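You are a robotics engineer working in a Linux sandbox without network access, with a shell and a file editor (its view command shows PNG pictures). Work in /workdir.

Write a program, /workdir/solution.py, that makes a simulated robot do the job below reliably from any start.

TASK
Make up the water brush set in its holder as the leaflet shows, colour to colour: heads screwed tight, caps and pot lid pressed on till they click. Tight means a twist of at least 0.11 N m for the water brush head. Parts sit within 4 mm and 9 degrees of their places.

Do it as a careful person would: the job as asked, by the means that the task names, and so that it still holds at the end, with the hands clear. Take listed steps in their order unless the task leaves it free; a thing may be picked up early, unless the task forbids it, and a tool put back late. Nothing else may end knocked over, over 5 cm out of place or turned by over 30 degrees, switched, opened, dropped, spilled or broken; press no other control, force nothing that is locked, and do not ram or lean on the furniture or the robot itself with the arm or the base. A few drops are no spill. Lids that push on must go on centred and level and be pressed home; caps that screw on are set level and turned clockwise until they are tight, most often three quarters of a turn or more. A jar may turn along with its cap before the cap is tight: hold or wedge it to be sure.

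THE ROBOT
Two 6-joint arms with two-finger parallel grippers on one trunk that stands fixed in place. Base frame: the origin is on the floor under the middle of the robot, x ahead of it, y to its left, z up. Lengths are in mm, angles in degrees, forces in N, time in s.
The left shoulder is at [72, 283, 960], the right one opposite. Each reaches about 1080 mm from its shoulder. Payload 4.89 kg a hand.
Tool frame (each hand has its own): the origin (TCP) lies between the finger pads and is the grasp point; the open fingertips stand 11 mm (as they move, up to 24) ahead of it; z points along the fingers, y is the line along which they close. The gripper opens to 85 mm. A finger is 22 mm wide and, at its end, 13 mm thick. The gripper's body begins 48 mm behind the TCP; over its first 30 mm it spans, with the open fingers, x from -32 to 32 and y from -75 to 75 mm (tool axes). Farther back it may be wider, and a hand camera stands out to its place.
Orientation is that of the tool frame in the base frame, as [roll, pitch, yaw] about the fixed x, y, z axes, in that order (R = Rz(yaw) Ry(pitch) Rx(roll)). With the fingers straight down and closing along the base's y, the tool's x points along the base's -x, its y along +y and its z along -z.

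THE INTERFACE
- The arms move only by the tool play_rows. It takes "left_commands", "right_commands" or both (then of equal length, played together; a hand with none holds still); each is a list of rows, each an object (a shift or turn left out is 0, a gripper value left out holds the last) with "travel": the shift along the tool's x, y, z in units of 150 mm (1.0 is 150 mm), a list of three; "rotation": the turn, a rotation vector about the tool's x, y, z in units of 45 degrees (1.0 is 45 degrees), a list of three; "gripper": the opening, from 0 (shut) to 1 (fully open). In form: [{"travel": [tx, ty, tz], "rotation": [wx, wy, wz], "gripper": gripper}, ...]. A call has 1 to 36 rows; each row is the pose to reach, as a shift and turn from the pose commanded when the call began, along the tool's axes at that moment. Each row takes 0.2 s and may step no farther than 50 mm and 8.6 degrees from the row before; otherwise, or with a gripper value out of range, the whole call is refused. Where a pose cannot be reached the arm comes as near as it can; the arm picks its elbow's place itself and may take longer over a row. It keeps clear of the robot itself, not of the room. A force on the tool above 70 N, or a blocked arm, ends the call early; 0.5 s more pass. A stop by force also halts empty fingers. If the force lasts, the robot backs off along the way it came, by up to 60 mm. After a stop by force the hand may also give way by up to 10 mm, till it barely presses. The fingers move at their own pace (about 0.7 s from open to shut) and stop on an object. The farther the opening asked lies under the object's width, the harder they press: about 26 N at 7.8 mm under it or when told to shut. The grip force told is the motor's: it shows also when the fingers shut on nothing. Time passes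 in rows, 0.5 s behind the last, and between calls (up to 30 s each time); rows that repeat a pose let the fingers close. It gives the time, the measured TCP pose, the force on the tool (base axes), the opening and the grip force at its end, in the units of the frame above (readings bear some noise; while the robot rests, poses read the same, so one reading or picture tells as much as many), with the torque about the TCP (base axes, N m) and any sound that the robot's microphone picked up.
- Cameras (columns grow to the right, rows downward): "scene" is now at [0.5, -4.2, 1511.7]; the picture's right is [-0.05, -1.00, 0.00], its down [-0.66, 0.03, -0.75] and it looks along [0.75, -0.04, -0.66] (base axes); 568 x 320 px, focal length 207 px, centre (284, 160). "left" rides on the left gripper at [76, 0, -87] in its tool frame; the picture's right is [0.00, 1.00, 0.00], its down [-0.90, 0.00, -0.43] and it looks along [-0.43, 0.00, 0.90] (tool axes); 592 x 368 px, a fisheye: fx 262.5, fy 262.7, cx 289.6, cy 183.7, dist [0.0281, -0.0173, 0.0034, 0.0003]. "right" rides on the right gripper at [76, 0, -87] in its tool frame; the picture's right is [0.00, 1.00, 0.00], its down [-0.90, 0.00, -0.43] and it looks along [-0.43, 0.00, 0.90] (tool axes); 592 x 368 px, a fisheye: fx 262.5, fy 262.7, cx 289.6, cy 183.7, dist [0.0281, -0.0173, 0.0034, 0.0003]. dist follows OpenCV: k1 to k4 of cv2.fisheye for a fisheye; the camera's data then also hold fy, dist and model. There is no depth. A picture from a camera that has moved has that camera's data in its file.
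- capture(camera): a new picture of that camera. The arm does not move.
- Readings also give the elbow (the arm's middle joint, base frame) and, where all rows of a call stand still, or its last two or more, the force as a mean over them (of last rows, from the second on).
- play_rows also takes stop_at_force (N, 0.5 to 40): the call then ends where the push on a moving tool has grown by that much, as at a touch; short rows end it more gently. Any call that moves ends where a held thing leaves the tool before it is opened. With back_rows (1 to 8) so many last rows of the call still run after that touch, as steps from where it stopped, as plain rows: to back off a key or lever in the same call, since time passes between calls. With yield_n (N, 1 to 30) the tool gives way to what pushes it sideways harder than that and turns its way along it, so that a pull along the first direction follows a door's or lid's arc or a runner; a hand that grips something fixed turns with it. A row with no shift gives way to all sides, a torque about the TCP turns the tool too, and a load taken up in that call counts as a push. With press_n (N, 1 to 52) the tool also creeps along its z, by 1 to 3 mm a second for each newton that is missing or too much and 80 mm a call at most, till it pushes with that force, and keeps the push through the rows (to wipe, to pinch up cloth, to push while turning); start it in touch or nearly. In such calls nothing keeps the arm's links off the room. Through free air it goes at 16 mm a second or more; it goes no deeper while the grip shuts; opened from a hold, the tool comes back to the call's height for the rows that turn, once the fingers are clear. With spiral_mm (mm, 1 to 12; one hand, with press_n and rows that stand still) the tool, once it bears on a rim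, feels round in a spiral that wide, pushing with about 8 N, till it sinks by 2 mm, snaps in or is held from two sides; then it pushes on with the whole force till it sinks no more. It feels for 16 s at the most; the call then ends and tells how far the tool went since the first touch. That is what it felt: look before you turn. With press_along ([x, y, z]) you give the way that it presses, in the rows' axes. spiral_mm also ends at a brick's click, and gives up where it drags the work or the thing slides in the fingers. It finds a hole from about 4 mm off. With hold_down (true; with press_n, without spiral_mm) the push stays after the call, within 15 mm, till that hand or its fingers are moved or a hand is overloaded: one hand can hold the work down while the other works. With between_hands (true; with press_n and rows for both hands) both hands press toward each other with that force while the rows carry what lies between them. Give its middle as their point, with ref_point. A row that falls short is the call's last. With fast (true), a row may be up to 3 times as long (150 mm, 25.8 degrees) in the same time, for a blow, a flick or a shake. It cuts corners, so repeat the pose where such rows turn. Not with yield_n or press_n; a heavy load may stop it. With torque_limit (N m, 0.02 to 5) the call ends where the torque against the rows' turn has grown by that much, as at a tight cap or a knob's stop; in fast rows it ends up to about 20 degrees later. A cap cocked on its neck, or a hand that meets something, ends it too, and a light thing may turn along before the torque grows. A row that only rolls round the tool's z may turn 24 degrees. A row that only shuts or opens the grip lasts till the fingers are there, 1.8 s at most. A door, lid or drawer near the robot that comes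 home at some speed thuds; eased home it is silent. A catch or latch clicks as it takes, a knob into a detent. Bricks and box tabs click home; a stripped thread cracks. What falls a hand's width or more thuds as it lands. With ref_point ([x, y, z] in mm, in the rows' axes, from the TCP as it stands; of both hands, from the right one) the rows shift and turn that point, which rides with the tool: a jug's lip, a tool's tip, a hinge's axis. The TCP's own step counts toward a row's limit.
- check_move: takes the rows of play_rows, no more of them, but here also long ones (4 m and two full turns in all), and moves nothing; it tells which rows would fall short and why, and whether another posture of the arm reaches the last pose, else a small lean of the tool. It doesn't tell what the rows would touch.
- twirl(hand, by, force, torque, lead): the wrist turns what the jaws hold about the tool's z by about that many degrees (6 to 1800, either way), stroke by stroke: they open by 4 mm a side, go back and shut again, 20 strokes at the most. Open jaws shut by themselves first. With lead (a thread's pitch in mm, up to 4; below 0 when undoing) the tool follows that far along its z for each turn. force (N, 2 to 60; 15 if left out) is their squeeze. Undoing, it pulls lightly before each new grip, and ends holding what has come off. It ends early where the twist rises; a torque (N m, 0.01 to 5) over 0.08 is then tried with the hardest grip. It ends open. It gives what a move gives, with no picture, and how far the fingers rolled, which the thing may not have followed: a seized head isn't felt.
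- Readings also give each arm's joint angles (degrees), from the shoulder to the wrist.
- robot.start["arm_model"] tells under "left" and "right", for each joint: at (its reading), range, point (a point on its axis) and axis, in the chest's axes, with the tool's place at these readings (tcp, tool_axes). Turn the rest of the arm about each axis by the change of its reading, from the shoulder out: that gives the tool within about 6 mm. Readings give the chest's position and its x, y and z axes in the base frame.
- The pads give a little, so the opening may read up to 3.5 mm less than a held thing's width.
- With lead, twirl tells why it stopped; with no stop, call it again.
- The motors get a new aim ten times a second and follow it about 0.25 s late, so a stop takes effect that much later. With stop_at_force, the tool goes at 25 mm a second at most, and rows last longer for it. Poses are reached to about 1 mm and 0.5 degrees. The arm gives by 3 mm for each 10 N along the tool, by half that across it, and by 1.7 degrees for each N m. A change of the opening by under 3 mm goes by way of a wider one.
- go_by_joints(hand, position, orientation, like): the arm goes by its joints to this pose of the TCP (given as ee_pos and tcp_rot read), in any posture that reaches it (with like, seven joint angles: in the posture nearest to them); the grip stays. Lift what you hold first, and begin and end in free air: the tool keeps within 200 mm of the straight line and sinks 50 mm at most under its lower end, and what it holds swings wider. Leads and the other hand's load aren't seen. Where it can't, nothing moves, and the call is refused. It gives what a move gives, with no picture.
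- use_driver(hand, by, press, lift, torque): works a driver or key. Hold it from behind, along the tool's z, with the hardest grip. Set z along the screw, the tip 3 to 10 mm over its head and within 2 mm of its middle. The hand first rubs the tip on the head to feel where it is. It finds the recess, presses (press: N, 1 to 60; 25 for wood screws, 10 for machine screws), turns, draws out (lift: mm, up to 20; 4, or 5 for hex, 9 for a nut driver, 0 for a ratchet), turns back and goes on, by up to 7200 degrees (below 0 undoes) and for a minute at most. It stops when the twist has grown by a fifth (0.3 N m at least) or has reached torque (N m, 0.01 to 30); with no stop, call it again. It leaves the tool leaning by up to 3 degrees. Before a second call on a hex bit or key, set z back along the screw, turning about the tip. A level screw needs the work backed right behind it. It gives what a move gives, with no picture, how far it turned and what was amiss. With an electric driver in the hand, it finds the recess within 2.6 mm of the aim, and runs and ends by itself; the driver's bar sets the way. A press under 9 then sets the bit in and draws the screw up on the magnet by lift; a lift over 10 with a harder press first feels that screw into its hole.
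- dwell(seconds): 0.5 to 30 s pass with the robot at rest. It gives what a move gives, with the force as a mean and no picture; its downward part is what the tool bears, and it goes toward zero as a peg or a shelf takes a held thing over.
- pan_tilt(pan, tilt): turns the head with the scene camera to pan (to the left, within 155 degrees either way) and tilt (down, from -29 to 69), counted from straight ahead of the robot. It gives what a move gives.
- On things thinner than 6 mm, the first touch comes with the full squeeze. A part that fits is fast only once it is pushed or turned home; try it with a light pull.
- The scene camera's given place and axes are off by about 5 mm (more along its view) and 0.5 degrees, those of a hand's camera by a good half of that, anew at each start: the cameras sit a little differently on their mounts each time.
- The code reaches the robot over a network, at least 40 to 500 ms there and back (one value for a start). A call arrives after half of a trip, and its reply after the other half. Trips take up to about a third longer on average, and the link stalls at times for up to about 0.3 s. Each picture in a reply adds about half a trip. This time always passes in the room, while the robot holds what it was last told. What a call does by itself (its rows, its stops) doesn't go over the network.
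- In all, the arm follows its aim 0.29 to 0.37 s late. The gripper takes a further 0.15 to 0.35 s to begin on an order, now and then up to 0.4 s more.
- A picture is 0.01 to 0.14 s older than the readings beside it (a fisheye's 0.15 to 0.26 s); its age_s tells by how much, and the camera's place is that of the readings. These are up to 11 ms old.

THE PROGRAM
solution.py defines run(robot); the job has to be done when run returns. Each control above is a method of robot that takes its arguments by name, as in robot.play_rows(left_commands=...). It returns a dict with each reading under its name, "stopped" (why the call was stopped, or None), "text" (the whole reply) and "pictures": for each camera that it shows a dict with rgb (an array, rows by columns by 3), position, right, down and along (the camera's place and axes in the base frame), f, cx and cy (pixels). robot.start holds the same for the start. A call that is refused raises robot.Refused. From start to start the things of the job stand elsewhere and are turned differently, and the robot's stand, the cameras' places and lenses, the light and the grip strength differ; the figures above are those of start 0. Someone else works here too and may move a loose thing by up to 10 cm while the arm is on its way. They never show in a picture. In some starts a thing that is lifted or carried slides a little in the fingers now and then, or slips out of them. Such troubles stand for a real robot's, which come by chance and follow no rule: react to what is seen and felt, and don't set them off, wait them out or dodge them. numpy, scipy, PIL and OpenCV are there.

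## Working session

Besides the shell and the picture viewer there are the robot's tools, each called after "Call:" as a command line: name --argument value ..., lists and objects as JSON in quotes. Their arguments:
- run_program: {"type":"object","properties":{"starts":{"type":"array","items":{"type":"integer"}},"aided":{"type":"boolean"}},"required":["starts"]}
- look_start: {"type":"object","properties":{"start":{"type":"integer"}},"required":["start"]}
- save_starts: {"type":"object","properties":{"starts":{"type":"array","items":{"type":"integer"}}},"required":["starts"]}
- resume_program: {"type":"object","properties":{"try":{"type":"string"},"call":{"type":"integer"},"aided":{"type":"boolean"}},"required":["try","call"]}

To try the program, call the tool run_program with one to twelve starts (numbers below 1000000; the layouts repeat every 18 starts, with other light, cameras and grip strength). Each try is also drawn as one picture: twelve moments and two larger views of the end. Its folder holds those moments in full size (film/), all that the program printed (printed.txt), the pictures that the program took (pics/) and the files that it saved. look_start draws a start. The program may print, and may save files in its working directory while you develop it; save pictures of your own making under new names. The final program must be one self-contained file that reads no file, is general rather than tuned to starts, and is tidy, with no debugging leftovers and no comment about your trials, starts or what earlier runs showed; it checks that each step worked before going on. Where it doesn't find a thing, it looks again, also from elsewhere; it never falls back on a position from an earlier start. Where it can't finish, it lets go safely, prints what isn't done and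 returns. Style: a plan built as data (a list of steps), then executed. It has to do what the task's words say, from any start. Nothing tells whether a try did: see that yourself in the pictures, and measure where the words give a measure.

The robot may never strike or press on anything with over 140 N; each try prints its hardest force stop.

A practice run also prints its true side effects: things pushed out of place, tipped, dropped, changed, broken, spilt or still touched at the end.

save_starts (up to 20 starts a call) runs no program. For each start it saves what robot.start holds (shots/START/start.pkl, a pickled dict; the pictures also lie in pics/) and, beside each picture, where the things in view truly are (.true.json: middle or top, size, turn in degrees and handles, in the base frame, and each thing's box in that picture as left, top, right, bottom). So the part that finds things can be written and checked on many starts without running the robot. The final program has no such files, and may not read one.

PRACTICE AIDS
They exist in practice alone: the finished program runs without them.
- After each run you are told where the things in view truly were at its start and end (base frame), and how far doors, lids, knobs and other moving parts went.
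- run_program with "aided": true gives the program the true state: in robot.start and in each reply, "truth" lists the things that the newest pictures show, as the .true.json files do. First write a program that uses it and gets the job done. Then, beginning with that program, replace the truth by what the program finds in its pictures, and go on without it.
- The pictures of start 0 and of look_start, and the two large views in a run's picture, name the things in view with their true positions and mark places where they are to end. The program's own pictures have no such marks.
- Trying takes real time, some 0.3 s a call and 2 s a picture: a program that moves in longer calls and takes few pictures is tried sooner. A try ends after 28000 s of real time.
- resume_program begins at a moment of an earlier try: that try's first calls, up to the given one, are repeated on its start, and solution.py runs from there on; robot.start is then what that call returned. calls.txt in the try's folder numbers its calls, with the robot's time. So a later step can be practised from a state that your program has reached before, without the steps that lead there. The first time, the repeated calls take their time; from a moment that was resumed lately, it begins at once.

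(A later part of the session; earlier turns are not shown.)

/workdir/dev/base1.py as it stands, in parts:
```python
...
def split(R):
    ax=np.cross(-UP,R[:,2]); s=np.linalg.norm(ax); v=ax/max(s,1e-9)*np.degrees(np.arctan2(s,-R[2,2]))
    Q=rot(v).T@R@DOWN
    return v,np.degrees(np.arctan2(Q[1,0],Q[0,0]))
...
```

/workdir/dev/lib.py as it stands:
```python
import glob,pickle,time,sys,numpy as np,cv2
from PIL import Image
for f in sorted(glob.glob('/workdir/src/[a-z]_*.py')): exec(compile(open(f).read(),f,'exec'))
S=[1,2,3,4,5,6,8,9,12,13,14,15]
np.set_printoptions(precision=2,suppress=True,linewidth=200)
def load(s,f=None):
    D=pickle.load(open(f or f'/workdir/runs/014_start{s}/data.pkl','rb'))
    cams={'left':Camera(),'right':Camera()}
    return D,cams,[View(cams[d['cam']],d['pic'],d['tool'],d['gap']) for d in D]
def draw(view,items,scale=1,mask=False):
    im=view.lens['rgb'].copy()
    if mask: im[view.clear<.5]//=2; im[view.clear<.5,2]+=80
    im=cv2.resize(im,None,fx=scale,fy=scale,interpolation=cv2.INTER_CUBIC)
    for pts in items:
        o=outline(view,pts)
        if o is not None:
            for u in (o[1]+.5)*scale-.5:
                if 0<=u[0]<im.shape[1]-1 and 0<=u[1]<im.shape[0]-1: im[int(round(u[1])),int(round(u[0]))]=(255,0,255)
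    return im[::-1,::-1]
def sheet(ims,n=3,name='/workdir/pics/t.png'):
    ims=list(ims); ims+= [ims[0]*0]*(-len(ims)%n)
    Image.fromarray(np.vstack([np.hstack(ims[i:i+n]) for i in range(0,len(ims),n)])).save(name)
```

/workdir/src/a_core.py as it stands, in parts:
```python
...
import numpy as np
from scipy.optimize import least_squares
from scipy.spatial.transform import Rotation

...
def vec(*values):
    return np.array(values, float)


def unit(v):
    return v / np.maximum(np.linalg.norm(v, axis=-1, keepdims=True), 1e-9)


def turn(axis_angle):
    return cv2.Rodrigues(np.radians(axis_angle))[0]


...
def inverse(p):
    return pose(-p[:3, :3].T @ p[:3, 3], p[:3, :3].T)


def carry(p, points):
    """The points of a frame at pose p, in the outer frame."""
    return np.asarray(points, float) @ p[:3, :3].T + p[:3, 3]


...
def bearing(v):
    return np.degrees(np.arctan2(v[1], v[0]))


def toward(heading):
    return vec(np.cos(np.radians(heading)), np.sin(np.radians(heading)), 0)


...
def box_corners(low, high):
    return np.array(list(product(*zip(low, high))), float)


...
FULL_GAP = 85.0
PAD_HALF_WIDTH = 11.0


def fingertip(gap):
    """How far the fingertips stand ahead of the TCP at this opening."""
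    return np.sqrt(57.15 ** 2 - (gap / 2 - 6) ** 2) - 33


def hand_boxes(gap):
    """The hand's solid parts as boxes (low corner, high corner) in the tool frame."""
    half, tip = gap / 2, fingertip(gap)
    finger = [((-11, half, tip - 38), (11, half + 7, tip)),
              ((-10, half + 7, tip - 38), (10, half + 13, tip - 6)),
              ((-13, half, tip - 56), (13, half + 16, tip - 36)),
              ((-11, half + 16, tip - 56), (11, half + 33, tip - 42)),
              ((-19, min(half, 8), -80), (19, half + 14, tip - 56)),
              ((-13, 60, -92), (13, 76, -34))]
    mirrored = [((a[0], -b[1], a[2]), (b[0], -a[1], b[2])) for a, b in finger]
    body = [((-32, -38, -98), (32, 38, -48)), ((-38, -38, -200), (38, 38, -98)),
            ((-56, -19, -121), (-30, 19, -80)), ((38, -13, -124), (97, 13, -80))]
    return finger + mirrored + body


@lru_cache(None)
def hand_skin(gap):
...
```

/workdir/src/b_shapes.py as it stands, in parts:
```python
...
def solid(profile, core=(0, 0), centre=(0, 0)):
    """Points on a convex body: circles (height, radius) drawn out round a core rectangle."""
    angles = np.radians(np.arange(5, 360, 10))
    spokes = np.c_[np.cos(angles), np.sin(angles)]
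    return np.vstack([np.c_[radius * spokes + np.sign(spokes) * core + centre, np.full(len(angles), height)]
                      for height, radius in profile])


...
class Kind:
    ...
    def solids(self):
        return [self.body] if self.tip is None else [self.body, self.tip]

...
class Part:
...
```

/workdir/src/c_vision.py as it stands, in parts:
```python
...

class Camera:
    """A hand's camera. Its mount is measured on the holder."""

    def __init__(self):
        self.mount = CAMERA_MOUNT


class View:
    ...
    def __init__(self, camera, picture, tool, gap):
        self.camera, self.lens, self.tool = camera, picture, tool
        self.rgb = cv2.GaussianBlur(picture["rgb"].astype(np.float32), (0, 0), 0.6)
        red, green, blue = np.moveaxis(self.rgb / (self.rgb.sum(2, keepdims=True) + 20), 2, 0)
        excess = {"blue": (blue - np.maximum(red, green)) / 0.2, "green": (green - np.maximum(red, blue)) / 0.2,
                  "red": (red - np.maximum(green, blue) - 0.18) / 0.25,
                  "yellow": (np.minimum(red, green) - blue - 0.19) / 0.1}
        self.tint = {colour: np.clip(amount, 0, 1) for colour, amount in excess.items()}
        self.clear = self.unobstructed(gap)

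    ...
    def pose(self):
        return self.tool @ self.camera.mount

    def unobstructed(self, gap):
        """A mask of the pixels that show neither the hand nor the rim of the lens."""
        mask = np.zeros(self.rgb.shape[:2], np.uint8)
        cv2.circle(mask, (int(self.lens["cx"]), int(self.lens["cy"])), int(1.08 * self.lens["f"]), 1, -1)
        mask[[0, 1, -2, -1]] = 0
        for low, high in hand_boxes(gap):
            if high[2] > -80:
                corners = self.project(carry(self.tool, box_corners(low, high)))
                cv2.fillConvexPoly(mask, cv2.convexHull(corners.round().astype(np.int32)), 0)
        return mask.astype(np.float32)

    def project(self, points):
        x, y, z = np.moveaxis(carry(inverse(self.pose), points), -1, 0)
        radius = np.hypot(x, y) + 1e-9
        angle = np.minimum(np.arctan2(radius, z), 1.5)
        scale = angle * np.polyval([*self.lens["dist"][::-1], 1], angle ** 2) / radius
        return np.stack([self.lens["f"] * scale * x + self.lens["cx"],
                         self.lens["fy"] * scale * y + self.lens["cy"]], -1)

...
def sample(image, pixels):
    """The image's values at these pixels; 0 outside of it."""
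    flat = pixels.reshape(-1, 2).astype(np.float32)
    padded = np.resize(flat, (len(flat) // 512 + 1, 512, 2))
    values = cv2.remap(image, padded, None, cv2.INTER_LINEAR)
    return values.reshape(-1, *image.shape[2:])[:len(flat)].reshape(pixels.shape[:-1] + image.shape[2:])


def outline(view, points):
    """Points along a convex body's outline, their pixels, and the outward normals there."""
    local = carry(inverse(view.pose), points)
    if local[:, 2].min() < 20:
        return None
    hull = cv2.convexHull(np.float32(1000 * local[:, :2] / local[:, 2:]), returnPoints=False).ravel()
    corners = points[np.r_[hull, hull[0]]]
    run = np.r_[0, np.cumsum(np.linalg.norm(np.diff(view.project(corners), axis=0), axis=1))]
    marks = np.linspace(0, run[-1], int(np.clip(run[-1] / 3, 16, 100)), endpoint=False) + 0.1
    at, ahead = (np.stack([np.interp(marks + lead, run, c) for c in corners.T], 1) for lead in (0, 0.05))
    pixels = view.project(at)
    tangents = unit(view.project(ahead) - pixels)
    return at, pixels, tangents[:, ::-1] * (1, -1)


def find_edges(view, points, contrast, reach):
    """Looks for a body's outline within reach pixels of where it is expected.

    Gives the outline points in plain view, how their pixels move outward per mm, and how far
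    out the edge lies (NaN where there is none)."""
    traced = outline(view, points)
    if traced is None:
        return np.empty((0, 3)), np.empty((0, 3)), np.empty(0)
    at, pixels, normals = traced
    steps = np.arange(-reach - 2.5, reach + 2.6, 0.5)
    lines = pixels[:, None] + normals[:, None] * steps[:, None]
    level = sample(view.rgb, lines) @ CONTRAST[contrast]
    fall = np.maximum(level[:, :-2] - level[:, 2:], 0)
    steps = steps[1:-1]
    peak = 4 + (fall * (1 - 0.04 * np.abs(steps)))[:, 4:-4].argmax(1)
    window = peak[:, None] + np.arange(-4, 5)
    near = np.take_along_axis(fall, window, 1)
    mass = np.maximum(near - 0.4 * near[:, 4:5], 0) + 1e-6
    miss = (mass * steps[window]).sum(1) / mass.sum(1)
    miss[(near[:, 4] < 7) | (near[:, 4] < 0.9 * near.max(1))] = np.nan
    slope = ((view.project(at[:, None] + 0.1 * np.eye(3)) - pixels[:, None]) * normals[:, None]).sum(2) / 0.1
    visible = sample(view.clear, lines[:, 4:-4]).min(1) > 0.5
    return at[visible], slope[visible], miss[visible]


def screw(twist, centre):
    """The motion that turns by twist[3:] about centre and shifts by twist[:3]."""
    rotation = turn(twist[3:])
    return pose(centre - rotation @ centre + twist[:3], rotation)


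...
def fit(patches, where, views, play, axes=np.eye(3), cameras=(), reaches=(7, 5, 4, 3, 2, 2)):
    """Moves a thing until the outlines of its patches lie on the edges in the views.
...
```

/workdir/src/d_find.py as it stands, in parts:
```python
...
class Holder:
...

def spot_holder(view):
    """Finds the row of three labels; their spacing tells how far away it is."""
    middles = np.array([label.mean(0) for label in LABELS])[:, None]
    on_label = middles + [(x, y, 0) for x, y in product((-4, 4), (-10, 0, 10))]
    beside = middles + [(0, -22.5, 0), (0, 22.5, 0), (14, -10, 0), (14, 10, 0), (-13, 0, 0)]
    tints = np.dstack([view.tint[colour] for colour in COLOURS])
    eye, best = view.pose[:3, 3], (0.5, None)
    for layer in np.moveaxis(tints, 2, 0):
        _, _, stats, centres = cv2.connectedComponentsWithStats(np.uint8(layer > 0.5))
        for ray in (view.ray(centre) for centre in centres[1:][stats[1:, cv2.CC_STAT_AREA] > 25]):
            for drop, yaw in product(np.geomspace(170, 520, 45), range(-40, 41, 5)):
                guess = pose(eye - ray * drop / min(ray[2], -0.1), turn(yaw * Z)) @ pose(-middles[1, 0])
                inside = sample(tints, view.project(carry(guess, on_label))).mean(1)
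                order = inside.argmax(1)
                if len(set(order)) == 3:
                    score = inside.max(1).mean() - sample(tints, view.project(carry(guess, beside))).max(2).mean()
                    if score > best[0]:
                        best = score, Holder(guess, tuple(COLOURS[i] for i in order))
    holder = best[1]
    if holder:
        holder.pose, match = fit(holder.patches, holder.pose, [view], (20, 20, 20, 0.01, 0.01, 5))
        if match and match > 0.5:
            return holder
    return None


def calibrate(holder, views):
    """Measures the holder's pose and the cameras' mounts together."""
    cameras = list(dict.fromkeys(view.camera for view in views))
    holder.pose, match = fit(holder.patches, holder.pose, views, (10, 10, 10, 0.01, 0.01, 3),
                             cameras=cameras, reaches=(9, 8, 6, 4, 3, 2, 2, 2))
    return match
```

View /workdir/pics/t.png

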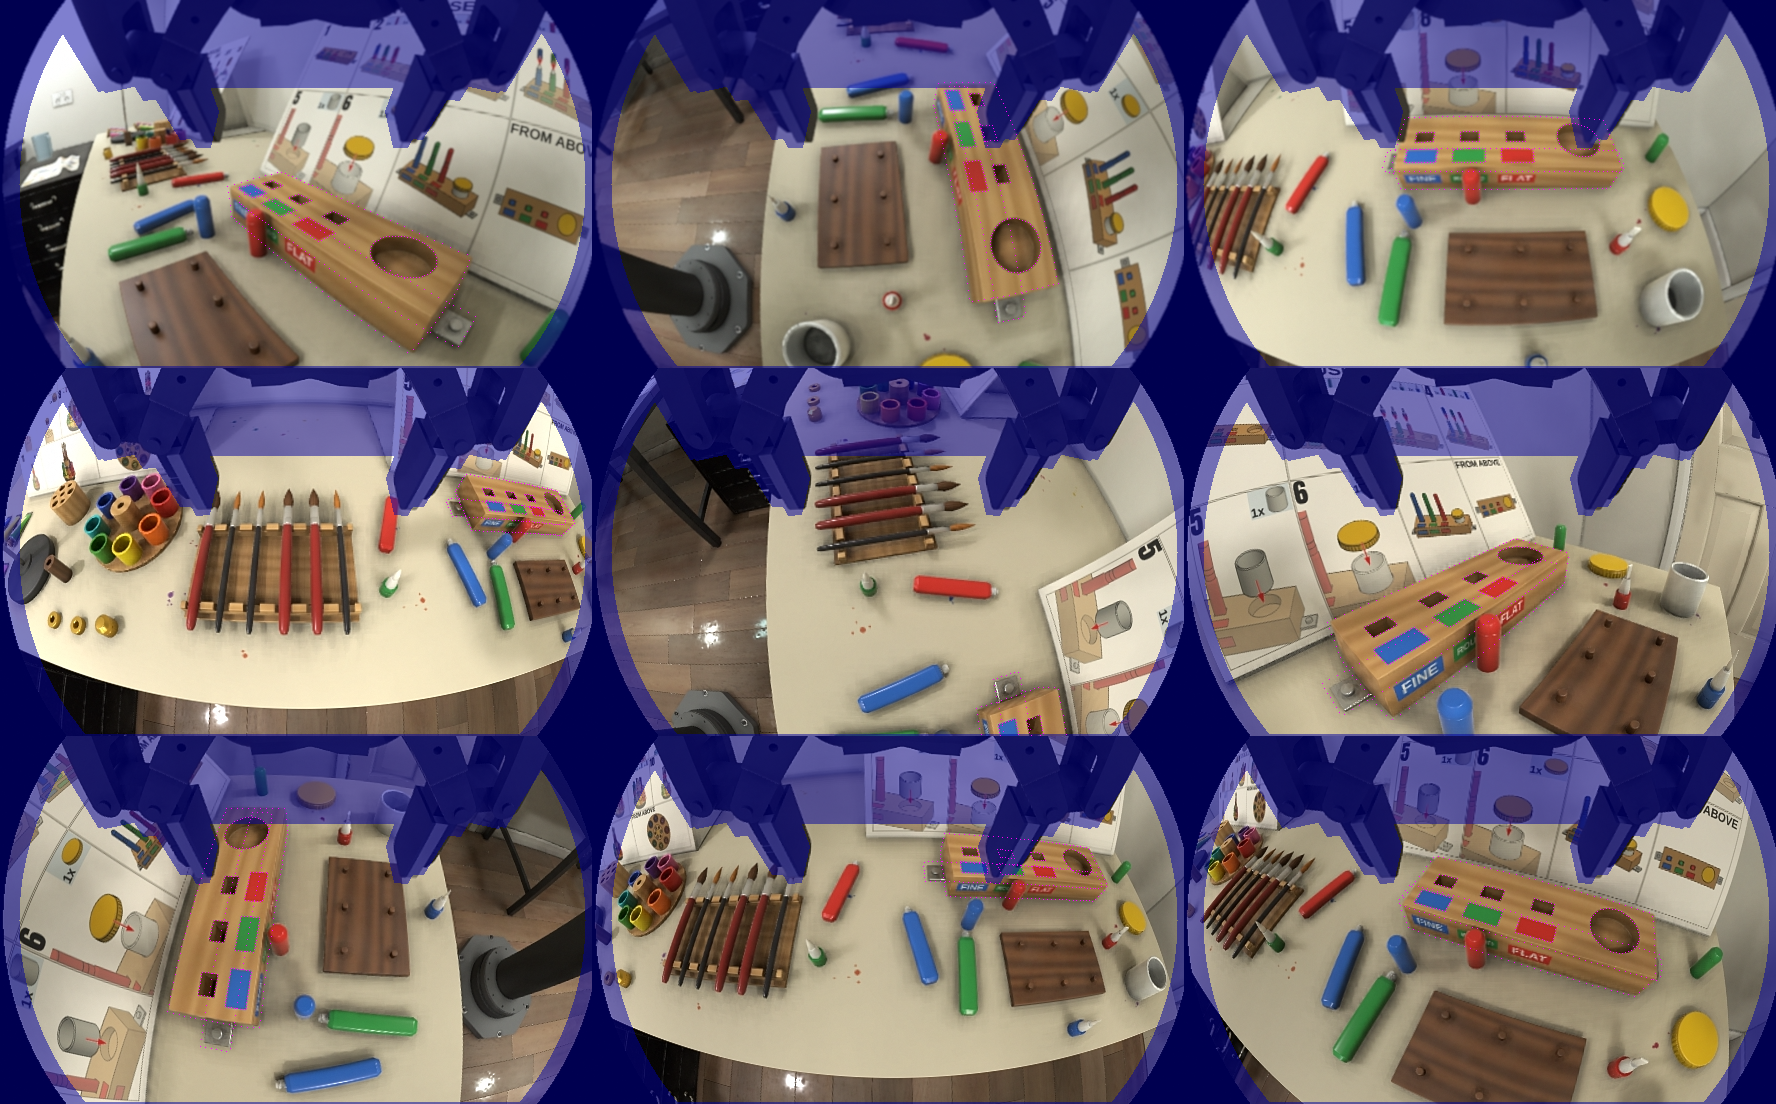

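```bash
cd /workdir && python - <<'E'
s=open('src/a_core.py').read()
a=s.index("def hand_boxes"); b=s.index("@lru_cache")
s=s[:a]+'''def finger_boxes(gap):
    """Both fingers as boxes (low corner, high corner) in the tool frame."""
    half, tip = gap / 2, fingertip(gap)
    finger = [((-11, half, tip - 38), (11, half + 7, tip)),
              ((-10, half + 7, tip - 38), (10, half + 13, tip - 6)),
              ((-13, half, tip - 56), (13, half + 16, tip - 36)),
              ((-11, half + 16, tip - 56), (11, half + 33, tip - 42)),
              ((-19, min(half, 8), -80), (19, half + 14, tip - 56)),
              ((-13, 60, -92), (13, 76, -34))]
    return finger + [((low[0], -high[1], low[2]), (high[0], -low[1], high[2])) for low, high in finger]


'''+s[b:]
s=s.replace("PAD_HALF_WIDTH = 11.0\n",'''PAD_HALF_WIDTH = 11.0
PALM_BOX = ((-19, -38, -98), (19, 38, -60))
BODY_BOXES = [((-32, -38, -98), (32, 38, -48)), ((-38, -38, -200), (38, 38, -98)),
              ((-56, -19, -121), (-30, 19, -80)), ((38, -13, -124), (97, 13, -80))]
''').replace("in hand_boxes(gap):","in finger_boxes(gap) + BODY_BOXES:").replace("from scipy.optimize import least_squares\n","from scipy import ndimage\n")
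open('src/a_core.py','w').write(s)
s=open('src/c_vision.py').read()
a=s.index("        for low, high in hand_boxes"); b=s.index("    def project")
s=s[:a]+'''        for box in finger_boxes(gap) + [PALM_BOX]:
            corners = self.project(carry(self.tool, box_corners(*box)))
            cv2.fillConvexPoly(mask, cv2.convexHull(corners.round().astype(np.int32)), 0)
        return cv2.erode(mask, np.ones((7, 7))).astype(np.float32)

'''+s[b:]
s=s.replace('1.08 * self.lens["f"]','1.1 * self.lens["f"]').replace("mask[[0, 1, -2, -1]] = 0","mask[[0, -1]] = 0")
s=s.replace('''        self.clear = self''','''        self.tint["pale"] = np.clip((blue - green + 0.08) / 0.08, 0, 1) * (1 - np.minimum(2 * sum(self.tint.values()), 1))
        self.clear = self''')
s=s.replace('''def outline(''','''def consensus(views, colours, points):
    """How far the views that see these points agree that they have these colours; near views count more."""
    total, weights = 0, 2e-6
    for view in views:
        pixels = view.project(points)
        weight = (sample(view.clear, pixels) / ((points - view.pose[:3, 3]) ** 2).sum(-1))[..., None]
        total = total + weight * sample(np.dstack([view.tint[c] for c in colours]), pixels).reshape(
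            *points.shape[:-1], -1)
        weights = weights + weight
    return total / weights


def outline(''')
open('src/c_vision.py','w').write(s)
s=open('src/d_find.py').read()
a=s.index("def spot_holder"); b=s.index("def calibrate")
s=s[:a]+'''def spot_holder(view):
    """Finds the row of three labels; their spacing tells how far away it is."""
    middles = np.array([label.mean(0) for label in LABELS])
    on_label = [(x, y, 0) for x, y in product((-4, 4), (-10, 0, 10))]
    beside = [(0, -22.5, 0), (0, 22.5, 0), (14, -10, 0), (14, 10, 0), (-13, 0, 0)]
    probes = (middles - middles[1])[:, None] + (on_label + beside)
    tints = np.dstack([view.tint[colour] for colour in COLOURS])
    blobs = [cv2.connectedComponentsWithStats(np.uint8(view.tint[colour] > 0.5)) for colour in COLOURS]
    rays = [view.ray(centre) for _, _, stats, centres in blobs
            for centre in centres[1:][stats[1:, cv2.CC_STAT_AREA] > 25]]
    spots = np.array([view.pose[:3, 3] - ray * drop / min(ray[2], -0.1)
                      for ray in rays for drop in np.geomspace(170, 520, 45)])
    best_score, holder = 0.5, None
    for rotation in (turn(yaw * Z) for yaw in range(-40, 41, 5) if rays):
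        seen = sample(tints, view.project(spots[:, None, None] + probes @ rotation.T))
        inside, outside = seen[:, :, :len(on_label)].mean(2), seen[:, :, len(on_label):].max(3).mean((1, 2))
        order = inside.argmax(2)
        scores = (inside.max(2).mean(1) - outside) * (np.sort(order) == (0, 1, 2)).all(1)
        best = scores.argmax()
        if scores[best] > best_score:
            best_score = scores[best]
            holder = Holder(pose(spots[best], rotation) @ pose(-middles[1]), tuple(COLOURS[i] for i in order[best]))
    if holder:
        holder.pose, match = fit(holder.patches, holder.pose, [view], (20, 20, 20, 0.01, 0.01, 5))
        if match and match > 0.5:
            return holder
    return None


'''+s[b:]
s+='''

def along(axis, middle, kind):
    """The pose of a part whose body has this middle and this axis, its wide side level."""
    side = unit(np.cross(axis, Z)) if abs(axis[2]) < 0.99 else Y
    return pose(middle - axis * kind.body_length / 2, np.c_[np.cross(side, axis), side, axis])


def paleness(kind, where, views):
    """How pale the views are where the part's tip would be."""
    heights = np.linspace(kind.body_length + 3, min(kind.length - 2, kind.body_length + 18), 4)
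    return consensus(views, ["pale"], carry(where, heights[:, None] * Z)).mean()


class ColourVolume:
    """For each little cube over the table, how far the views agree that it has each colour."""

    PITCH, LOW, HIGH = 3.0, vec(-270, -330, 0), vec(130, 390, 84)
    LAYERS = COLOURS + ("yellow",)
    AXES = [Z] + [turn(yaw * Z) @ turn(tilt * Y) @ X for yaw in range(0, 180, 10) for tilt in (0, -15, 15, -35, 35)]

    def __init__(self, holder, views):
        self.views = views
        self.origin = carry(holder.pose, -HOLDER_HEIGHT * Z) + self.LOW
        shape = ((self.HIGH - self.LOW) / self.PITCH).astype(int)
        self.points = self.origin + self.PITCH * np.moveaxis(np.indices(shape), 0, -1)
        self.agreed = dict(zip(self.LAYERS, np.moveaxis(consensus(views, self.LAYERS, self.points), -1, 0)))
        for colour in self.LAYERS:
            self.take_out(colour, holder.pose, HOLDER_SOLIDS[0], 2)

    def take_out(self, colour, where, body, margin):
        local = carry(inverse(where), self.points)
        self.agreed[colour][((local > body.min(0) - margin) & (local < body.max(0) + margin)).all(-1)] = 0

    def at(self, colour, points):
        cells = np.moveaxis((points - self.origin) / self.PITCH, -1, 0)
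        return ndimage.map_coordinates(self.agreed[colour], cells, order=0)

    def guesses(self, kind, colour, count=3):
        """The likeliest middles and axes: colour inside of the body and none around it."""
        smooth = ndimage.uniform_filter(self.agreed[colour], 3)
        middles = self.points[(smooth > 0.35) & (smooth > 0.9 * ndimage.maximum_filter(smooth, 5))]
        if not len(middles):
            return []
        length, radius = kind.body_length, kind.width / 2
        spokes = solid([(0, 1)])[::6]
        heights = np.linspace(4, length - 4, int(length / 10) + 2)[:, None, None] * Z
        inside = (heights + (radius - 5) * spokes).reshape(-1, 3)
        around = (heights + (radius + 5) * spokes).reshape(-1, 3)
        ends = vec(-5 * Z, (length + 5) * Z)
        axes = self.AXES if kind in (BARREL, CAP) else [Z]
        scores = np.array([sum(weight * self.at(colour, middles[:, None] + carry(along(axis, 0, kind), probes)).mean(1)
                               for weight, probes in ((1, inside), (-0.5, around), (-0.2, ends))) for axis in axes])
        found = []
        while len(found) < count and scores.max() > 0.2:
            axis, middle = np.unravel_index(scores.argmax(), scores.shape)
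            found.append((middles[middle], axes[axis]))
            scores[:, np.linalg.norm(middles - middles[middle], axis=1) < max(12, length / 4)] = 0
        return found

    def locate(self, part):
        """The pose at which the part matches the views best, and how well."""
        kind, fits = part.kind, [(0, None)]
        for middle, axis in self.guesses(kind, part.colour):
            ways = [Z] + [toward(h) for h in range(0, 360, 15)] if kind is HEAD else [axis, -axis]
            starts = [along(way, middle, kind) for way in ways if way[2] > -0.9]
            if kind is HEAD:
                starts = [max(starts, key=lambda p: paleness(kind, p, self.views) + 0.05 * p[2, 2])]
            for start in starts:
                where, match = fit(part.patches, start, self.views, (8, 8, 8, 8, 8, 8))
                filled = self.at(part.colour, carry(where, np.linspace(4, kind.body_length - 4, 8)[:, None] * Z)).mean()
                bonus = 0.5 * paleness(kind, where, self.views) if kind is BARREL else 0
                fits.append(((match or 0) * min(filled / 0.6, 1) * (1 + bonus), where))
        if DEBUG: print('     ',part,[round(float(f[0]),2) for f in fits[1:]])
        return max(fits, key=lambda f: f[0])
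'''
open('src/d_find.py','w').write(s)
E
cat >> dev/lib.py <<'E'
DEBUG=False
def truth_of(D):
    T={}
    for d in D:
        for t in d['truth']:
            if not any(u['name']==t['name'] and np.linalg.norm(np.subtract(u['centre'],t['centre']))<4 for u in T.values()): T[len(T)]=t
    return list(T.values())
NAMES={'barrel':'water brush barrel','head':'water brush head','cap':'water brush cap','lid':'water pot lid','pot':'water pot'}
def compare(part,where,T):
    c=carry(where,part.kind.length/2*Z)
    t=min((t for t in T if t['name']==NAMES[part.kind.name]),key=lambda t:np.linalg.norm(c-t['centre']))
    tilt=np.degrees(np.arccos(where[2,2]))
    dy=(bearing(where[:,2])-t['yaw']-90+180)%360-180 if t['tilt']>45 else 0
    return c-t['centre'],round(tilt-t['tilt'],1),round(dy,1)
E
cat > dev/t2.py <<'E'
exec(open('dev/lib.py').read())
DEBUG=len(sys.argv)>1
for s in [int(a) for a in sys.argv[1:]] or S:
    D,cams,V=load(s); t=time.time(); T=truth_of(D)
    h=spot_holder(V[0]); calibrate(h,V); t1=time.time()
    vol=ColourVolume(h,V); t2=time.time()
    for part in [Part(k,c) for k in (BARREL,CAP,HEAD) for c in COLOURS]+[Part(LID,'yellow')]:
        m,w=vol.locate(part)
        if w is None: print(s,part,'NONE'); continue
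        vol.take_out(part.colour,w,part.kind.body,2)
        e=compare(part,w,T)
        if DEBUG or m<.6 or np.abs(e[0]).max()>1.2 or abs(e[1])>4 or abs(e[2])>4: print(s,part,round(m,2),*e)
    print(s,'times',np.diff([t,t1,t2,time.time()]))
E
python dev/t2.py 9 12
```

```text
      blue barrel [1.21, 1.15, 0.53, 0.51, 0.75, 0.58]
9 blue barrel 1.21 [-0.49 -0.49  0.44] -0.2 -0.2
      green barrel [1.03, 0.94, 0.37, 0.61, 0.46]
9 green barrel 1.03 [-0.25 -0.38  2.23] -0.7 -0.3
      red barrel [1.14, 1.23, 0.62, 0.77, 0.66, 0.78]
9 red barrel 1.23 [-0.41  0.01  0.56] -0.6 -0.2
      blue cap [0.8, 0.7, 0.79, 0.71, 0.27, 0.23]
9 blue cap 0.8 [-0.39 -0.41 -0.31] -1.1 -176.9
      green cap [0.81, 0.31, 0.35, 0.15, 0.15]
9 green cap 0.81 [-0.28  0.61  1.21] 0.1 0
      red cap [0.75, 0.78, 0.0, 0.0, 0.53, 0.4]
9 red cap 0.78 [-0.12 -0.49  0.05] -0.8 -0.1
      blue head [0.68, 0.22, 0.0]
9 blue head 0.68 [-0.45  1.17  1.74] 2.0 0
      green head [0.25, 0.31, 0.0]
9 green head 0.31 [-0.32 -1.01  2.07] 2.8 0
      red head [0.28, 0.23, 0.0]
9 red head 0.28 [17.9  88.05 16.54] 106.4 0
      yellow lid [0.82, 0.82, 0.62]
9 yellow lid 0.82 [ 0.06  0.4  -0.65] 1.1 0
9 times [ 2.1   4.19 20.27]
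      blue barrel [1.13, 1.02, 0.32, 0.72, 0.6]
12 blue barrel 1.13 [-0.03  0.74  0.48] 0.0 -0.1
      green barrel [1.12, 1.01, 0.7, 0.61, 0.73, 0.58]
12 green barrel 1.12 [-0.02  0.67  0.57] -0.0 -0.5
      red barrel [0.9, 1.02, 0.34, 0.28]
12 red barrel 1.02 [0.23 0.04 0.91] -0.1 0.3
      blue cap [0.86, 0.0, 0.0, 0.86]
12 blue cap 0.86 [0.15 0.07 0.97] 0.2 0
      green cap [0.71, 0.0, 0.0, 0.72]
12 green cap 0.72 [-0.04  0.16  1.54] 0.7 0
      red cap [0.83, 0.0, 0.0, 0.83]
12 red cap 0.83 [-0.97  0.97  2.42] 0.8 0
      blue head [0.33, 0.73, 0.0]
12 blue head 0.73 [-0.47 -0.12 -1.1 ] 3.8 175.9
      green head [0.19, 0.0, 0.39]
12 green head 0.39 [-0.19 -1.1   2.59] 4.3 0
      red head [0.25, 0.0, 0.0]
12 red head 0.25 [ 127.25 -105.08   30.93] 2.4 78.8
      yellow lid [0.67, 0.67, 0.67]
12 yellow lid 0.67 [0.08 0.35 3.46] 13.3 0
12 times [ 2.14  4.   19.11]
```

```bash
cd /workdir && cat >> dev/lib.py <<'E'
def crop(view,part,where,size=44,scale=4,reach=3,extra=()):
    c=view.project(carry(where,part.kind.length/2*Z)); o=np.round(c-size/2)
    M=np.float32([[scale,0,-scale*o[0]+(scale-1)/2],[0,scale,-scale*o[1]+(scale-1)/2]])
    im=cv2.warpAffine(view.lens['rgb'],M,(size*scale,)*2,flags=cv2.INTER_CUBIC)
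    def dot(u,col):
        u=np.round(M@[*u,1]).astype(int); cv2.rectangle(im,tuple(map(int,u)),tuple(map(int,u+1)),col,-1)
    for pts,con in part.patches:
        at,sl,miss=find_edges(view,carry(where,pts),con,reach)
        for a,g,m in zip(at,sl,miss):
            dot(view.project(a),(255,0,255) if np.isfinite(m) else (0,0,0))
            if np.isfinite(m): dot(view.project(a+g*m/(g@g)),(255,255,0))
    for pts in extra:
        o2=outline(view,carry(where,pts))
        if o2:
            for u in o2[1]: dot(u,(0,255,255))
    return im[::-1,::-1]
def true_pose(t,kind):
    ax=Z if t['tilt']<5 else toward(t['yaw']+90)
    return along(ax,np.array(t['centre'])-ax*(kind.length-kind.body_length)/2,kind)
def colour_of(t,kind,V):
    if kind in(LID,POT): return 'yellow'
    return COLOURS[consensus(V,COLOURS,np.array([carry(true_pose(t,kind),kind.body_length/2*Z)]))[0].argmax()]
def nearest(V,p,n):
    ok=[v for v in V if sample(v.clear,v.project(p[None]))[0]>.5]
    return sorted(ok,key=lambda v:np.linalg.norm(v.pose[:3,3]-p))[:n]
E
cat > dev/t.py <<'E'
exec(open('dev/lib.py').read())
ims=[]
for s in (9,12,1):
    D,cams,V=load(s); T=truth_of(D); h=spot_holder(V[0]); calibrate(h,V)
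    for k,n in((HEAD,3),(CAP,1),(LID,1)):
        for t in [t for t in T if t['name']==NAMES[k.name]][:n]:
            p=Part(k,colour_of(t,k,V)); w=true_pose(t,k)
            vs=nearest(V,w[:3,3],4); vs+=vs[:4-len(vs)]
            ims+=[crop(v,p,w,*((88,2) if k is LID else (58,3)),extra=k.solids[1:])[:174,:174] for v in vs]
sheet(ims,10)
E
python dev/t.py
```

```text
(no output)
```

View /workdir/pics/t.png

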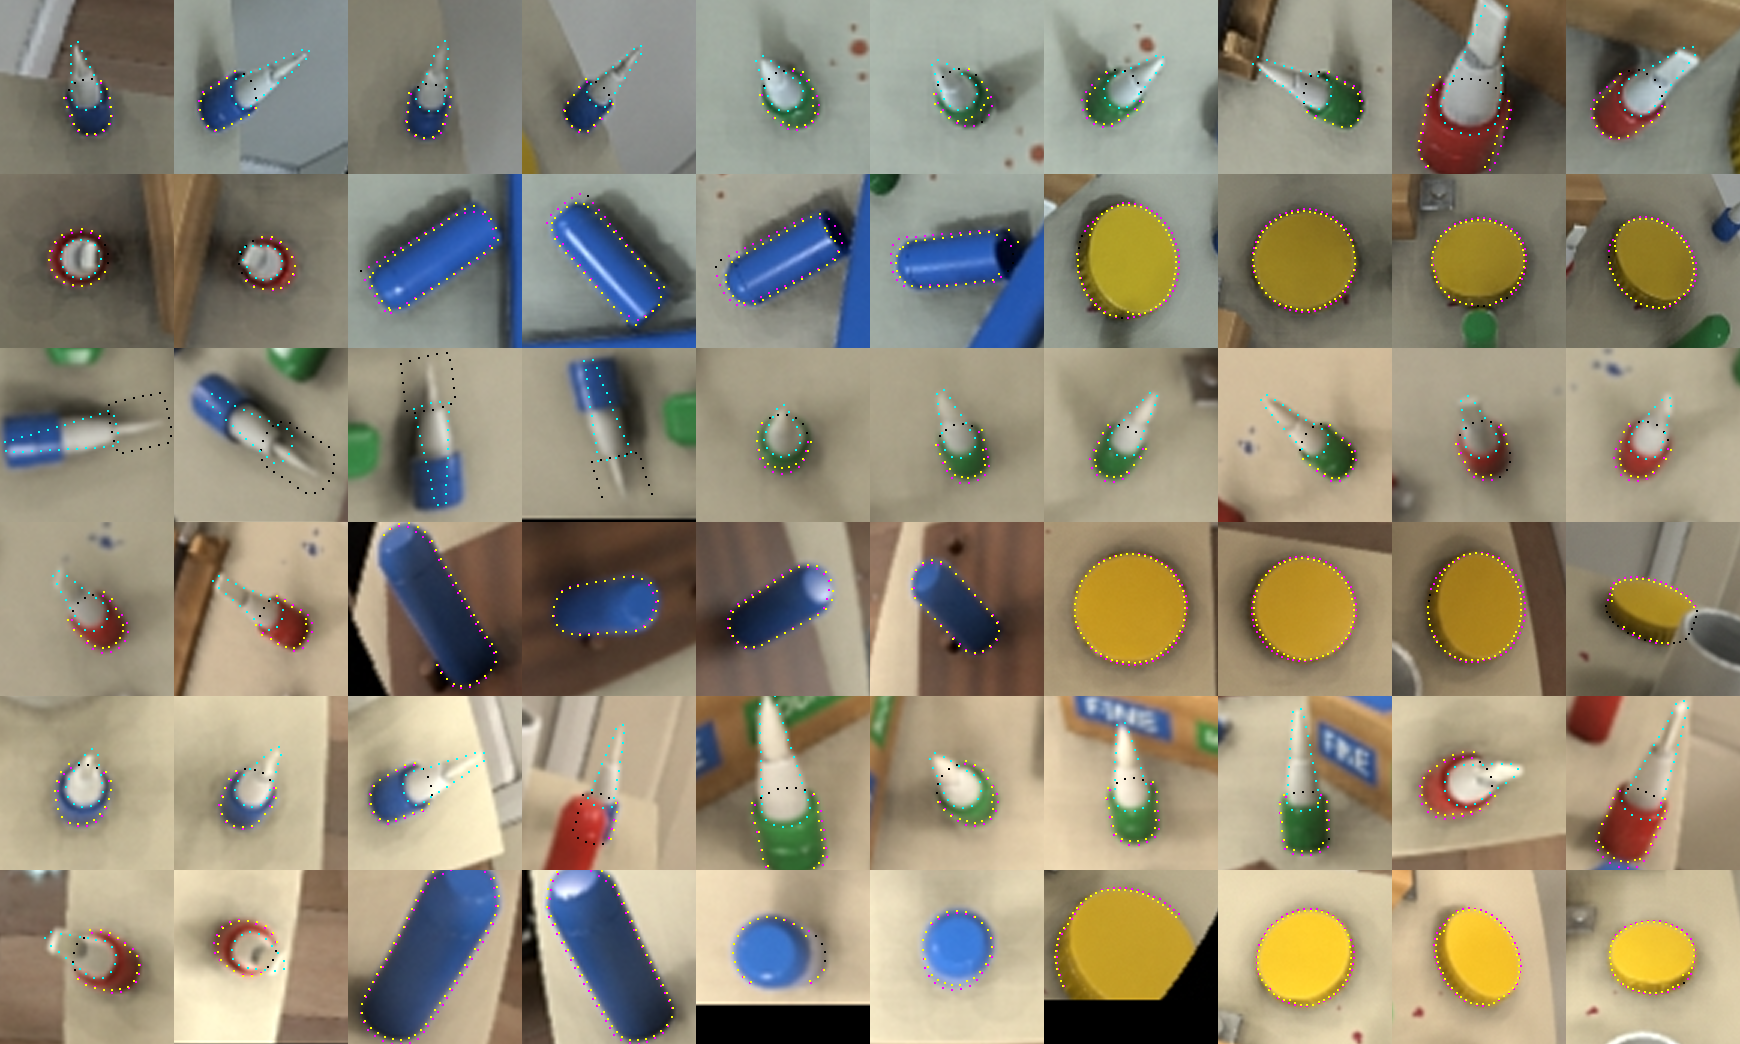

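```bash
cd /workdir && cat > dev/t3.py <<'E'
exec(open('dev/lib.py').read())
DATA=[]
for s in S:
    D,cams,V=load(s); T=truth_of(D); h=spot_holder(V[0]); calibrate(h,V)
    for k in (BARREL,HEAD,CAP,LID,POT):
        for t in [t for t in T if t['name']==NAMES[k.name]]:
            if t['tilt']>5 and k is not BARREL: continue
            w=true_pose(t,k); w[2,3]={BARREL:746}.get(k,740 if w[2,3]<744 else 748)
            DATA.append((s,Part(k,colour_of(t,k,V)),w,V))
src=open('src/c_vision.py').read(); a=src.index('def find_edges'); base=src[a:src.index('def screw')]
def variant(name):
    s=base
    if name=='norm':
        s=s.replace("level = sample(view.rgb, lines) @ CONTRAST[contrast]","rgb=sample(view.rgb, lines); level=rgb @ CONTRAST[contrast]")
        s=s.replace("    mass = np.maximum(near - 0.4 * near[:, 4:5], 0) + 1e-6","    g=np.take_along_axis(np.linalg.norm(rgb[:,:-2]-rgb[:,2:],axis=2),window,1); mass=np.maximum(g-.5*g.max(1,keepdims=True),0)+1e-6")
    if name=='unmix':
        s=s.replace("level = sample(view.rgb, lines) @ CONTRAST[contrast]","rgb=sample(view.rgb, lines); level=rgb @ CONTRAST[contrast]")
        s=s.replace("    mass = np.maximum(near - 0.4 * near[:, 4:5], 0) + 1e-6","    g=np.take_along_axis(rgb[:,:-2]-rgb[:,2:],window[...,None],1); g=(g*g[:,2:7].sum(1,keepdims=True)).sum(2); mass=np.maximum(g-.5*g.max(1,keepdims=True),0)+1e-6")
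    if name=='log':
        s=s.replace("level = sample(view.rgb, lines) @ CONTRAST[contrast]","level=100*np.log(sample(view.rgb, lines)+25) @ CONTRAST[contrast]")
    if name=='sqrt':
        s=s.replace("level = sample(view.rgb, lines) @ CONTRAST[contrast]","level=20*np.sqrt(sample(view.rgb, lines)+5) @ CONTRAST[contrast]")
    exec(s,globals())
for name in sys.argv[1:]:
    variant(name); print(name)
    for k in (BARREL,HEAD,CAP,LID,POT):
        E=[];F=[]
        for s,p,w,V in DATA:
            if p.kind is k:
                m=k.body_length/2*Z
                w2,ma=fit(p.patches,w,V,(8,8,8,8,8,8),reaches=(3,3,2,2)); E.append([*(carry(w2,m)-carry(w,m)),np.degrees(np.arccos(min(1,w2[:,2]@w[:,2]))),ma])
                w3,ma=fit(p.patches,w,V,(8,8,.01,.01,.01,8),reaches=(3,3,2,2)); F.append([*(carry(w3,m)-carry(w,m))[:2],ma])
        print('  ',k.name.ljust(7),np.mean(E,0),np.std(E,0),'|',np.mean(F,0),np.std(F,0),np.min(F,0)[2:])
E
python dev/t3.py base norm unmix log
```

```text
base
   barrel  [0.15 0.08 0.6  0.35 0.85] [0.3  0.33 0.27 0.17 0.04] | [0.27 0.25 0.8 ] [0.34 0.37 0.06] [0.69]
   head    [-0.16  0.12  1.59  1.57  0.62] [0.37 0.31 0.5  1.2  0.07] | [-0.02  0.08  0.57] [0.37 0.54 0.07] [0.4]
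   cap     [-0.28  0.21  1.02  0.42  0.86] [0.34 0.44 0.37 0.3  0.05] | [-0.13  0.13  0.8 ] [0.33 0.4  0.06] [0.61]
   lid     [-0.08  0.03  0.3   2.15  0.77] [0.26 0.35 0.33 0.77 0.07] | [ 0.02 -0.05  0.76] [0.28 0.33 0.07] [0.62]
   pot     [-0.17  0.66 -0.26  1.53  0.87] [0.34 0.48 0.27 0.78 0.03] | [-0.07  0.24  0.86] [0.34 0.27 0.03] [0.8]
norm
   barrel  [ 0.35 -0.05 -0.14  0.42  0.82] [0.28 0.33 0.25 0.15 0.05] | [ 0.34 -0.1   0.81] [0.29 0.31 0.06] [0.68]
   head    [0.   0.03 0.07 1.26 0.66] [0.37 0.31 0.34 0.84 0.07] | [0.03 0.05 0.65] [0.35 0.31 0.06] [0.43]
   cap     [-0.05  0.14  0.57  0.64  0.83] [0.34 0.44 0.37 0.41 0.06] | [0.03 0.12 0.81] [0.31 0.38 0.06] [0.63]
   lid     [-0.02  0.09 -0.27  0.72  0.73] [0.29 0.33 0.29 0.32 0.07] | [-0.13  0.23  0.73] [0.31 0.32 0.07] [0.61]
   pot     [-0.06  0.62 -0.14  1.37  0.85] [0.36 0.47 0.24 0.68 0.03] | [-0.03  0.21  0.84] [0.35 0.27 0.04] [0.77]
unmix
   barrel  [ 0.3  -0.03 -0.18  0.4   0.85] [0.29 0.32 0.25 0.14 0.05] | [ 0.28 -0.08  0.84] [0.3  0.31 0.05] [0.7]
   head    [-0.01  0.06  0.37  0.97  0.67] [0.35 0.29 0.31 0.51 0.06] | [0.04 0.05 0.66] [0.33 0.28 0.06] [0.46]
   cap     [-0.05  0.15  0.54  0.64  0.84] [0.34 0.44 0.37 0.37 0.06] | [0.03 0.12 0.81] [0.31 0.38 0.06] [0.64]
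   lid     [-0.04  0.11 -0.28  0.72  0.75] [0.29 0.33 0.29 0.37 0.07] | [-0.17  0.26  0.74] [0.31 0.31 0.07] [0.61]
   pot     [-0.15  0.65 -0.24  1.5   0.87] [0.34 0.48 0.26 0.76 0.02] | [-0.06  0.24  0.86] [0.34 0.27 0.03] [0.8]
log
   barrel  [0.22 0.05 0.3  0.33 0.88] [0.28 0.31 0.25 0.15 0.03] | [0.3  0.13 0.85] [0.33 0.31 0.04] [0.73]
   head    [-0.09  0.1   1.89  2.1   0.54] [0.37 0.29 0.49 1.51 0.06] | [0.09 0.08 0.49] [0.45 0.7  0.07] [0.38]
   cap     [-0.22  0.16  1.02  0.57  0.8 ] [0.34 0.47 0.42 0.49 0.06] | [-0.05  0.1   0.74] [0.32 0.47 0.07] [0.57]
   lid     [ 0.07  0.05 -0.07  3.5   0.8 ] [0.24 0.37 0.35 0.48 0.06] | [0.02 0.14 0.77] [0.26 0.33 0.07] [0.62]
   pot     [-0.12  0.73 -0.27  2.04  0.82] [0.33 0.53 0.24 1.1  0.04] | [-0.01  0.18  0.83] [0.36 0.27 0.04] [0.76]
```

```bash
cd /workdir && python - <<'E'
s=open('src/c_vision.py').read()
a=s.index("    level = sample(view.rgb"); b=s.index("    slope = ((view")
s=s[:a]+'''    rgb, steps = sample(view.rgb, lines), steps[1:-1]
    change = rgb[:, :-2] - rgb[:, 2:]
    fall = change @ CONTRAST[contrast]
    window = (fall * (1 - 0.04 * np.abs(steps)))[:, 4:-4].argmax(1)[:, None] + np.arange(9)
    fall, change = np.take_along_axis(fall, window, 1), np.take_along_axis(change, window[..., None], 1)
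    mass = (change * change[:, 2:7].sum(1, keepdims=True)).sum(2)
    mass = np.maximum(mass - 0.5 * mass.max(1, keepdims=True), 0) + 1e-6
    miss = (mass * steps[window]).sum(1) / mass.sum(1)
    miss[fall[:, 4] < np.maximum(6, 0.9 * fall.max(1))] = np.nan
'''+s[b:]
s=s.replace("self.tint = {colour: np.clip(amount, 0, 1) for colour, amount in excess.items()}",
"""self.tint = {colour: cv2.morphologyEx(np.clip(amount, 0, 1), cv2.MORPH_CLOSE, disc(4))
                     for colour, amount in excess.items()}""")
s=s.replace("class Camera:",'''def disc(radius):
    return cv2.getStructuringElement(cv2.MORPH_ELLIPSE, (2 * radius + 1,) * 2)


class Camera:''').replace("cv2.erode(mask, np.ones((7, 7)))","cv2.erode(mask, disc(3))")
open('src/c_vision.py','w').write(s)
E
cat > dev/t4.py <<'E'
exec(open('dev/t3.py').read().split("src=open")[0])
def ev(k,body,label):
    E=[]
    for s,p,w,V in DATA:
        if p.kind is k:
            w2,ma=fit([(body,p.colour)],w,nearest(V,w[:3,3],6),(8,8,8,8,8,8),reaches=(3,2)); E.append([*(w2-w)[:3,3],ma])
    print(k.name,label,np.mean(E,0).round(3).tolist(),np.std(E,0),flush=True)
for pr in ([(0,7.8),(35,7.8),(41,4.5)],[(0,7.6),(35,7.6),(39,6.6),(41,4.5)],[(0,7.8),(35,7.4),(39,6.6),(41,4.5)],[(0,7.5),(36,7.5),(39.5,6.5),(41,4.8)],[(0,7.5),(35,7.5),(38.5,6.5),(41,4)]): ev(CAP,solid(pr),pr)
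for pr in ([(0,7.75),(15,7.75)],[(0,7.5),(15,7.5)],[(0,7.75),(7,7.75),(15,7)],[(0,7.75),(7,7.75),(16,7.2)],[(0,7.6),(13,7.5),(15,6.5)]): ev(HEAD,solid(pr),pr)
for pr,core in (([(0,1.5),(3,4),(74,4),(78,1.5)],(2,4.5)),([(0,1.5),(1,3.2),(3,4),(74,4),(78,1.5)],(2,4.5)),([(0,1.5),(1,3.2),(3,4),(74,4),(76.5,3.2),(78,1.5)],(2,4.5)),([(0,.5),(1,2.2),(3,3),(75,3),(77,2.2),(78,.5)],(3,5.5)),([(0,.5),(1,2.7),(3.5,3.5),(74.5,3.5),(77,2.5),(78,.5)],(2.5,5))): ev(BARREL,solid(pr,core),(pr,core))
for pr in ([(0,25.5),(11,25.5)],[(0,25.2),(11,25.2)],[(0,25.2),(10,25.2),(11,24.3)],[(0,25),(11,25)]): ev(LID,solid(pr),pr)
E
python dev/t4.py
```

```text
Traceback (most recent call last):
  File "/workdir/dev/t4.py", line 1, in <module>
    exec(open('dev/t3.py').read().split("src=open")[0])
    ~~~~^^^^^^^^^^^^^^^^^^^^^^^^^^^^^^^^^^^^^^^^^^^^^^^
  File "<string>", line 4, in <module>
  File "/workdir/src/d_find.py", line 47, in calibrate
    holder.pose, match = fit(holder.patches, holder.pose, views, (10, 10, 10, 0.01, 0.01, 3),
                             ^^^^^^^^^^^^^^
AttributeError: 'NoneType' object has no attribute 'patches'
```

```bash
cd /workdir && python - <<'E'
s=open('src/c_vision.py').read()
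a=s.index("        self.tint = {"); b=s.index("        self.clear = self")
s=s[:a]+'''        self.tint = {colour: np.clip(amount, 0, 1) for colour, amount in excess.items()}
        self.shade = {colour: cv2.morphologyEx(tint, cv2.MORPH_CLOSE, disc(4)) for colour, tint in self.tint.items()}
        self.shade["pale"] = np.clip((blue - green) / 0.08 + 1, 0, 1) * np.maximum(1 - 2 * sum(self.tint.values()), 0)
'''+s[b:]
s=s.replace("[view.tint[c] for c in colours]","[view.shade[c] for c in colours]")
open('src/c_vision.py','w').write(s)
E
python dev/t4.py
```

```text
cap [(0, 7.8), (35, 7.8), (41, 4.5)] [-0.054, 0.152, 0.507, 0.839] [0.4  0.49 0.34 0.06]
cap [(0, 7.6), (35, 7.6), (39, 6.6), (41, 4.5)] [-0.035, 0.155, 0.049, 0.868] [0.38 0.45 0.31 0.05]
cap [(0, 7.8), (35, 7.4), (39, 6.6), (41, 4.5)] [0.038, 0.108, 0.178, 0.852] [0.36 0.41 0.31 0.05]
cap [(0, 7.5), (36, 7.5), (39.5, 6.5), (41, 4.8)] [-0.023, 0.147, -0.197, 0.871] [0.37 0.44 0.33 0.05]
cap [(0, 7.5), (35, 7.5), (38.5, 6.5), (41, 4)] [-0.091, 0.189, 0.308, 0.864] [0.41 0.5  0.33 0.05]
head [(0, 7.75), (15, 7.75)] [0.038, 0.043, 0.405, 0.686] [0.36 0.28 0.37 0.05]
head [(0, 7.5), (15, 7.5)] [-0.015, 0.051, 0.305, 0.683] [0.39 0.31 0.36 0.05]
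head [(0, 7.75), (7, 7.75), (15, 7)] [0.06, 0.046, 0.666, 0.631] [0.38 0.32 0.42 0.05]
head [(0, 7.75), (7, 7.75), (16, 7.2)] [0.054, 0.056, 0.573, 0.652] [0.38 0.3  0.39 0.05]
head [(0, 7.6), (13, 7.5), (15, 6.5)] [-0.008, 0.051, 0.582, 0.65] [0.39 0.32 0.36 0.05]
barrel ([(0, 1.5), (3, 4), (74, 4), (78, 1.5)], (2, 4.5)) [0.263, 0.008, -0.279, 0.866] [0.26 0.39 0.3  0.05]
barrel ([(0, 1.5), (1, 3.2), (3, 4), (74, 4), (78, 1.5)], (2, 4.5)) [0.329, 0.015, -0.279, 0.857] [0.28 0.4  0.29 0.05]
barrel ([(0, 1.5), (1, 3.2), (3, 4), (74, 4), (76.5, 3.2), (78, 1.5)], (2, 4.5)) [0.255, 0.009, -0.248, 0.858] [0.27 0.4  0.29 0.05]
barrel ([(0, 0.5), (1, 2.2), (3, 3), (75, 3), (77, 2.2), (78, 0.5)], (3, 5.5)) [0.165, 0.014, -0.253, 0.842] [0.26 0.39 0.29 0.05]
barrel ([(0, 0.5), (1, 2.7), (3.5, 3.5), (74.5, 3.5), (77, 2.5), (78, 0.5)], (2.5, 5)) [0.178, 0.016, -0.262, 0.851] [0.28 0.39 0.29 0.05]
lid [(0, 25.5), (11, 25.5)] [-0.07, 0.121, -0.326, 0.768] [0.3  0.35 0.27 0.06]
lid [(0, 25.2), (11, 25.2)] [-0.067, 0.145, -0.265, 0.778] [0.29 0.36 0.27 0.06]
lid [(0, 25.2), (10, 25.2), (11, 24.3)] [0.043, 0.053, 0.13, 0.78] [0.29 0.36 0.24 0.06]
lid [(0, 25), (11, 25)] [-0.056, 0.154, -0.231, 0.779] [0.3  0.36 0.27 0.06]
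```

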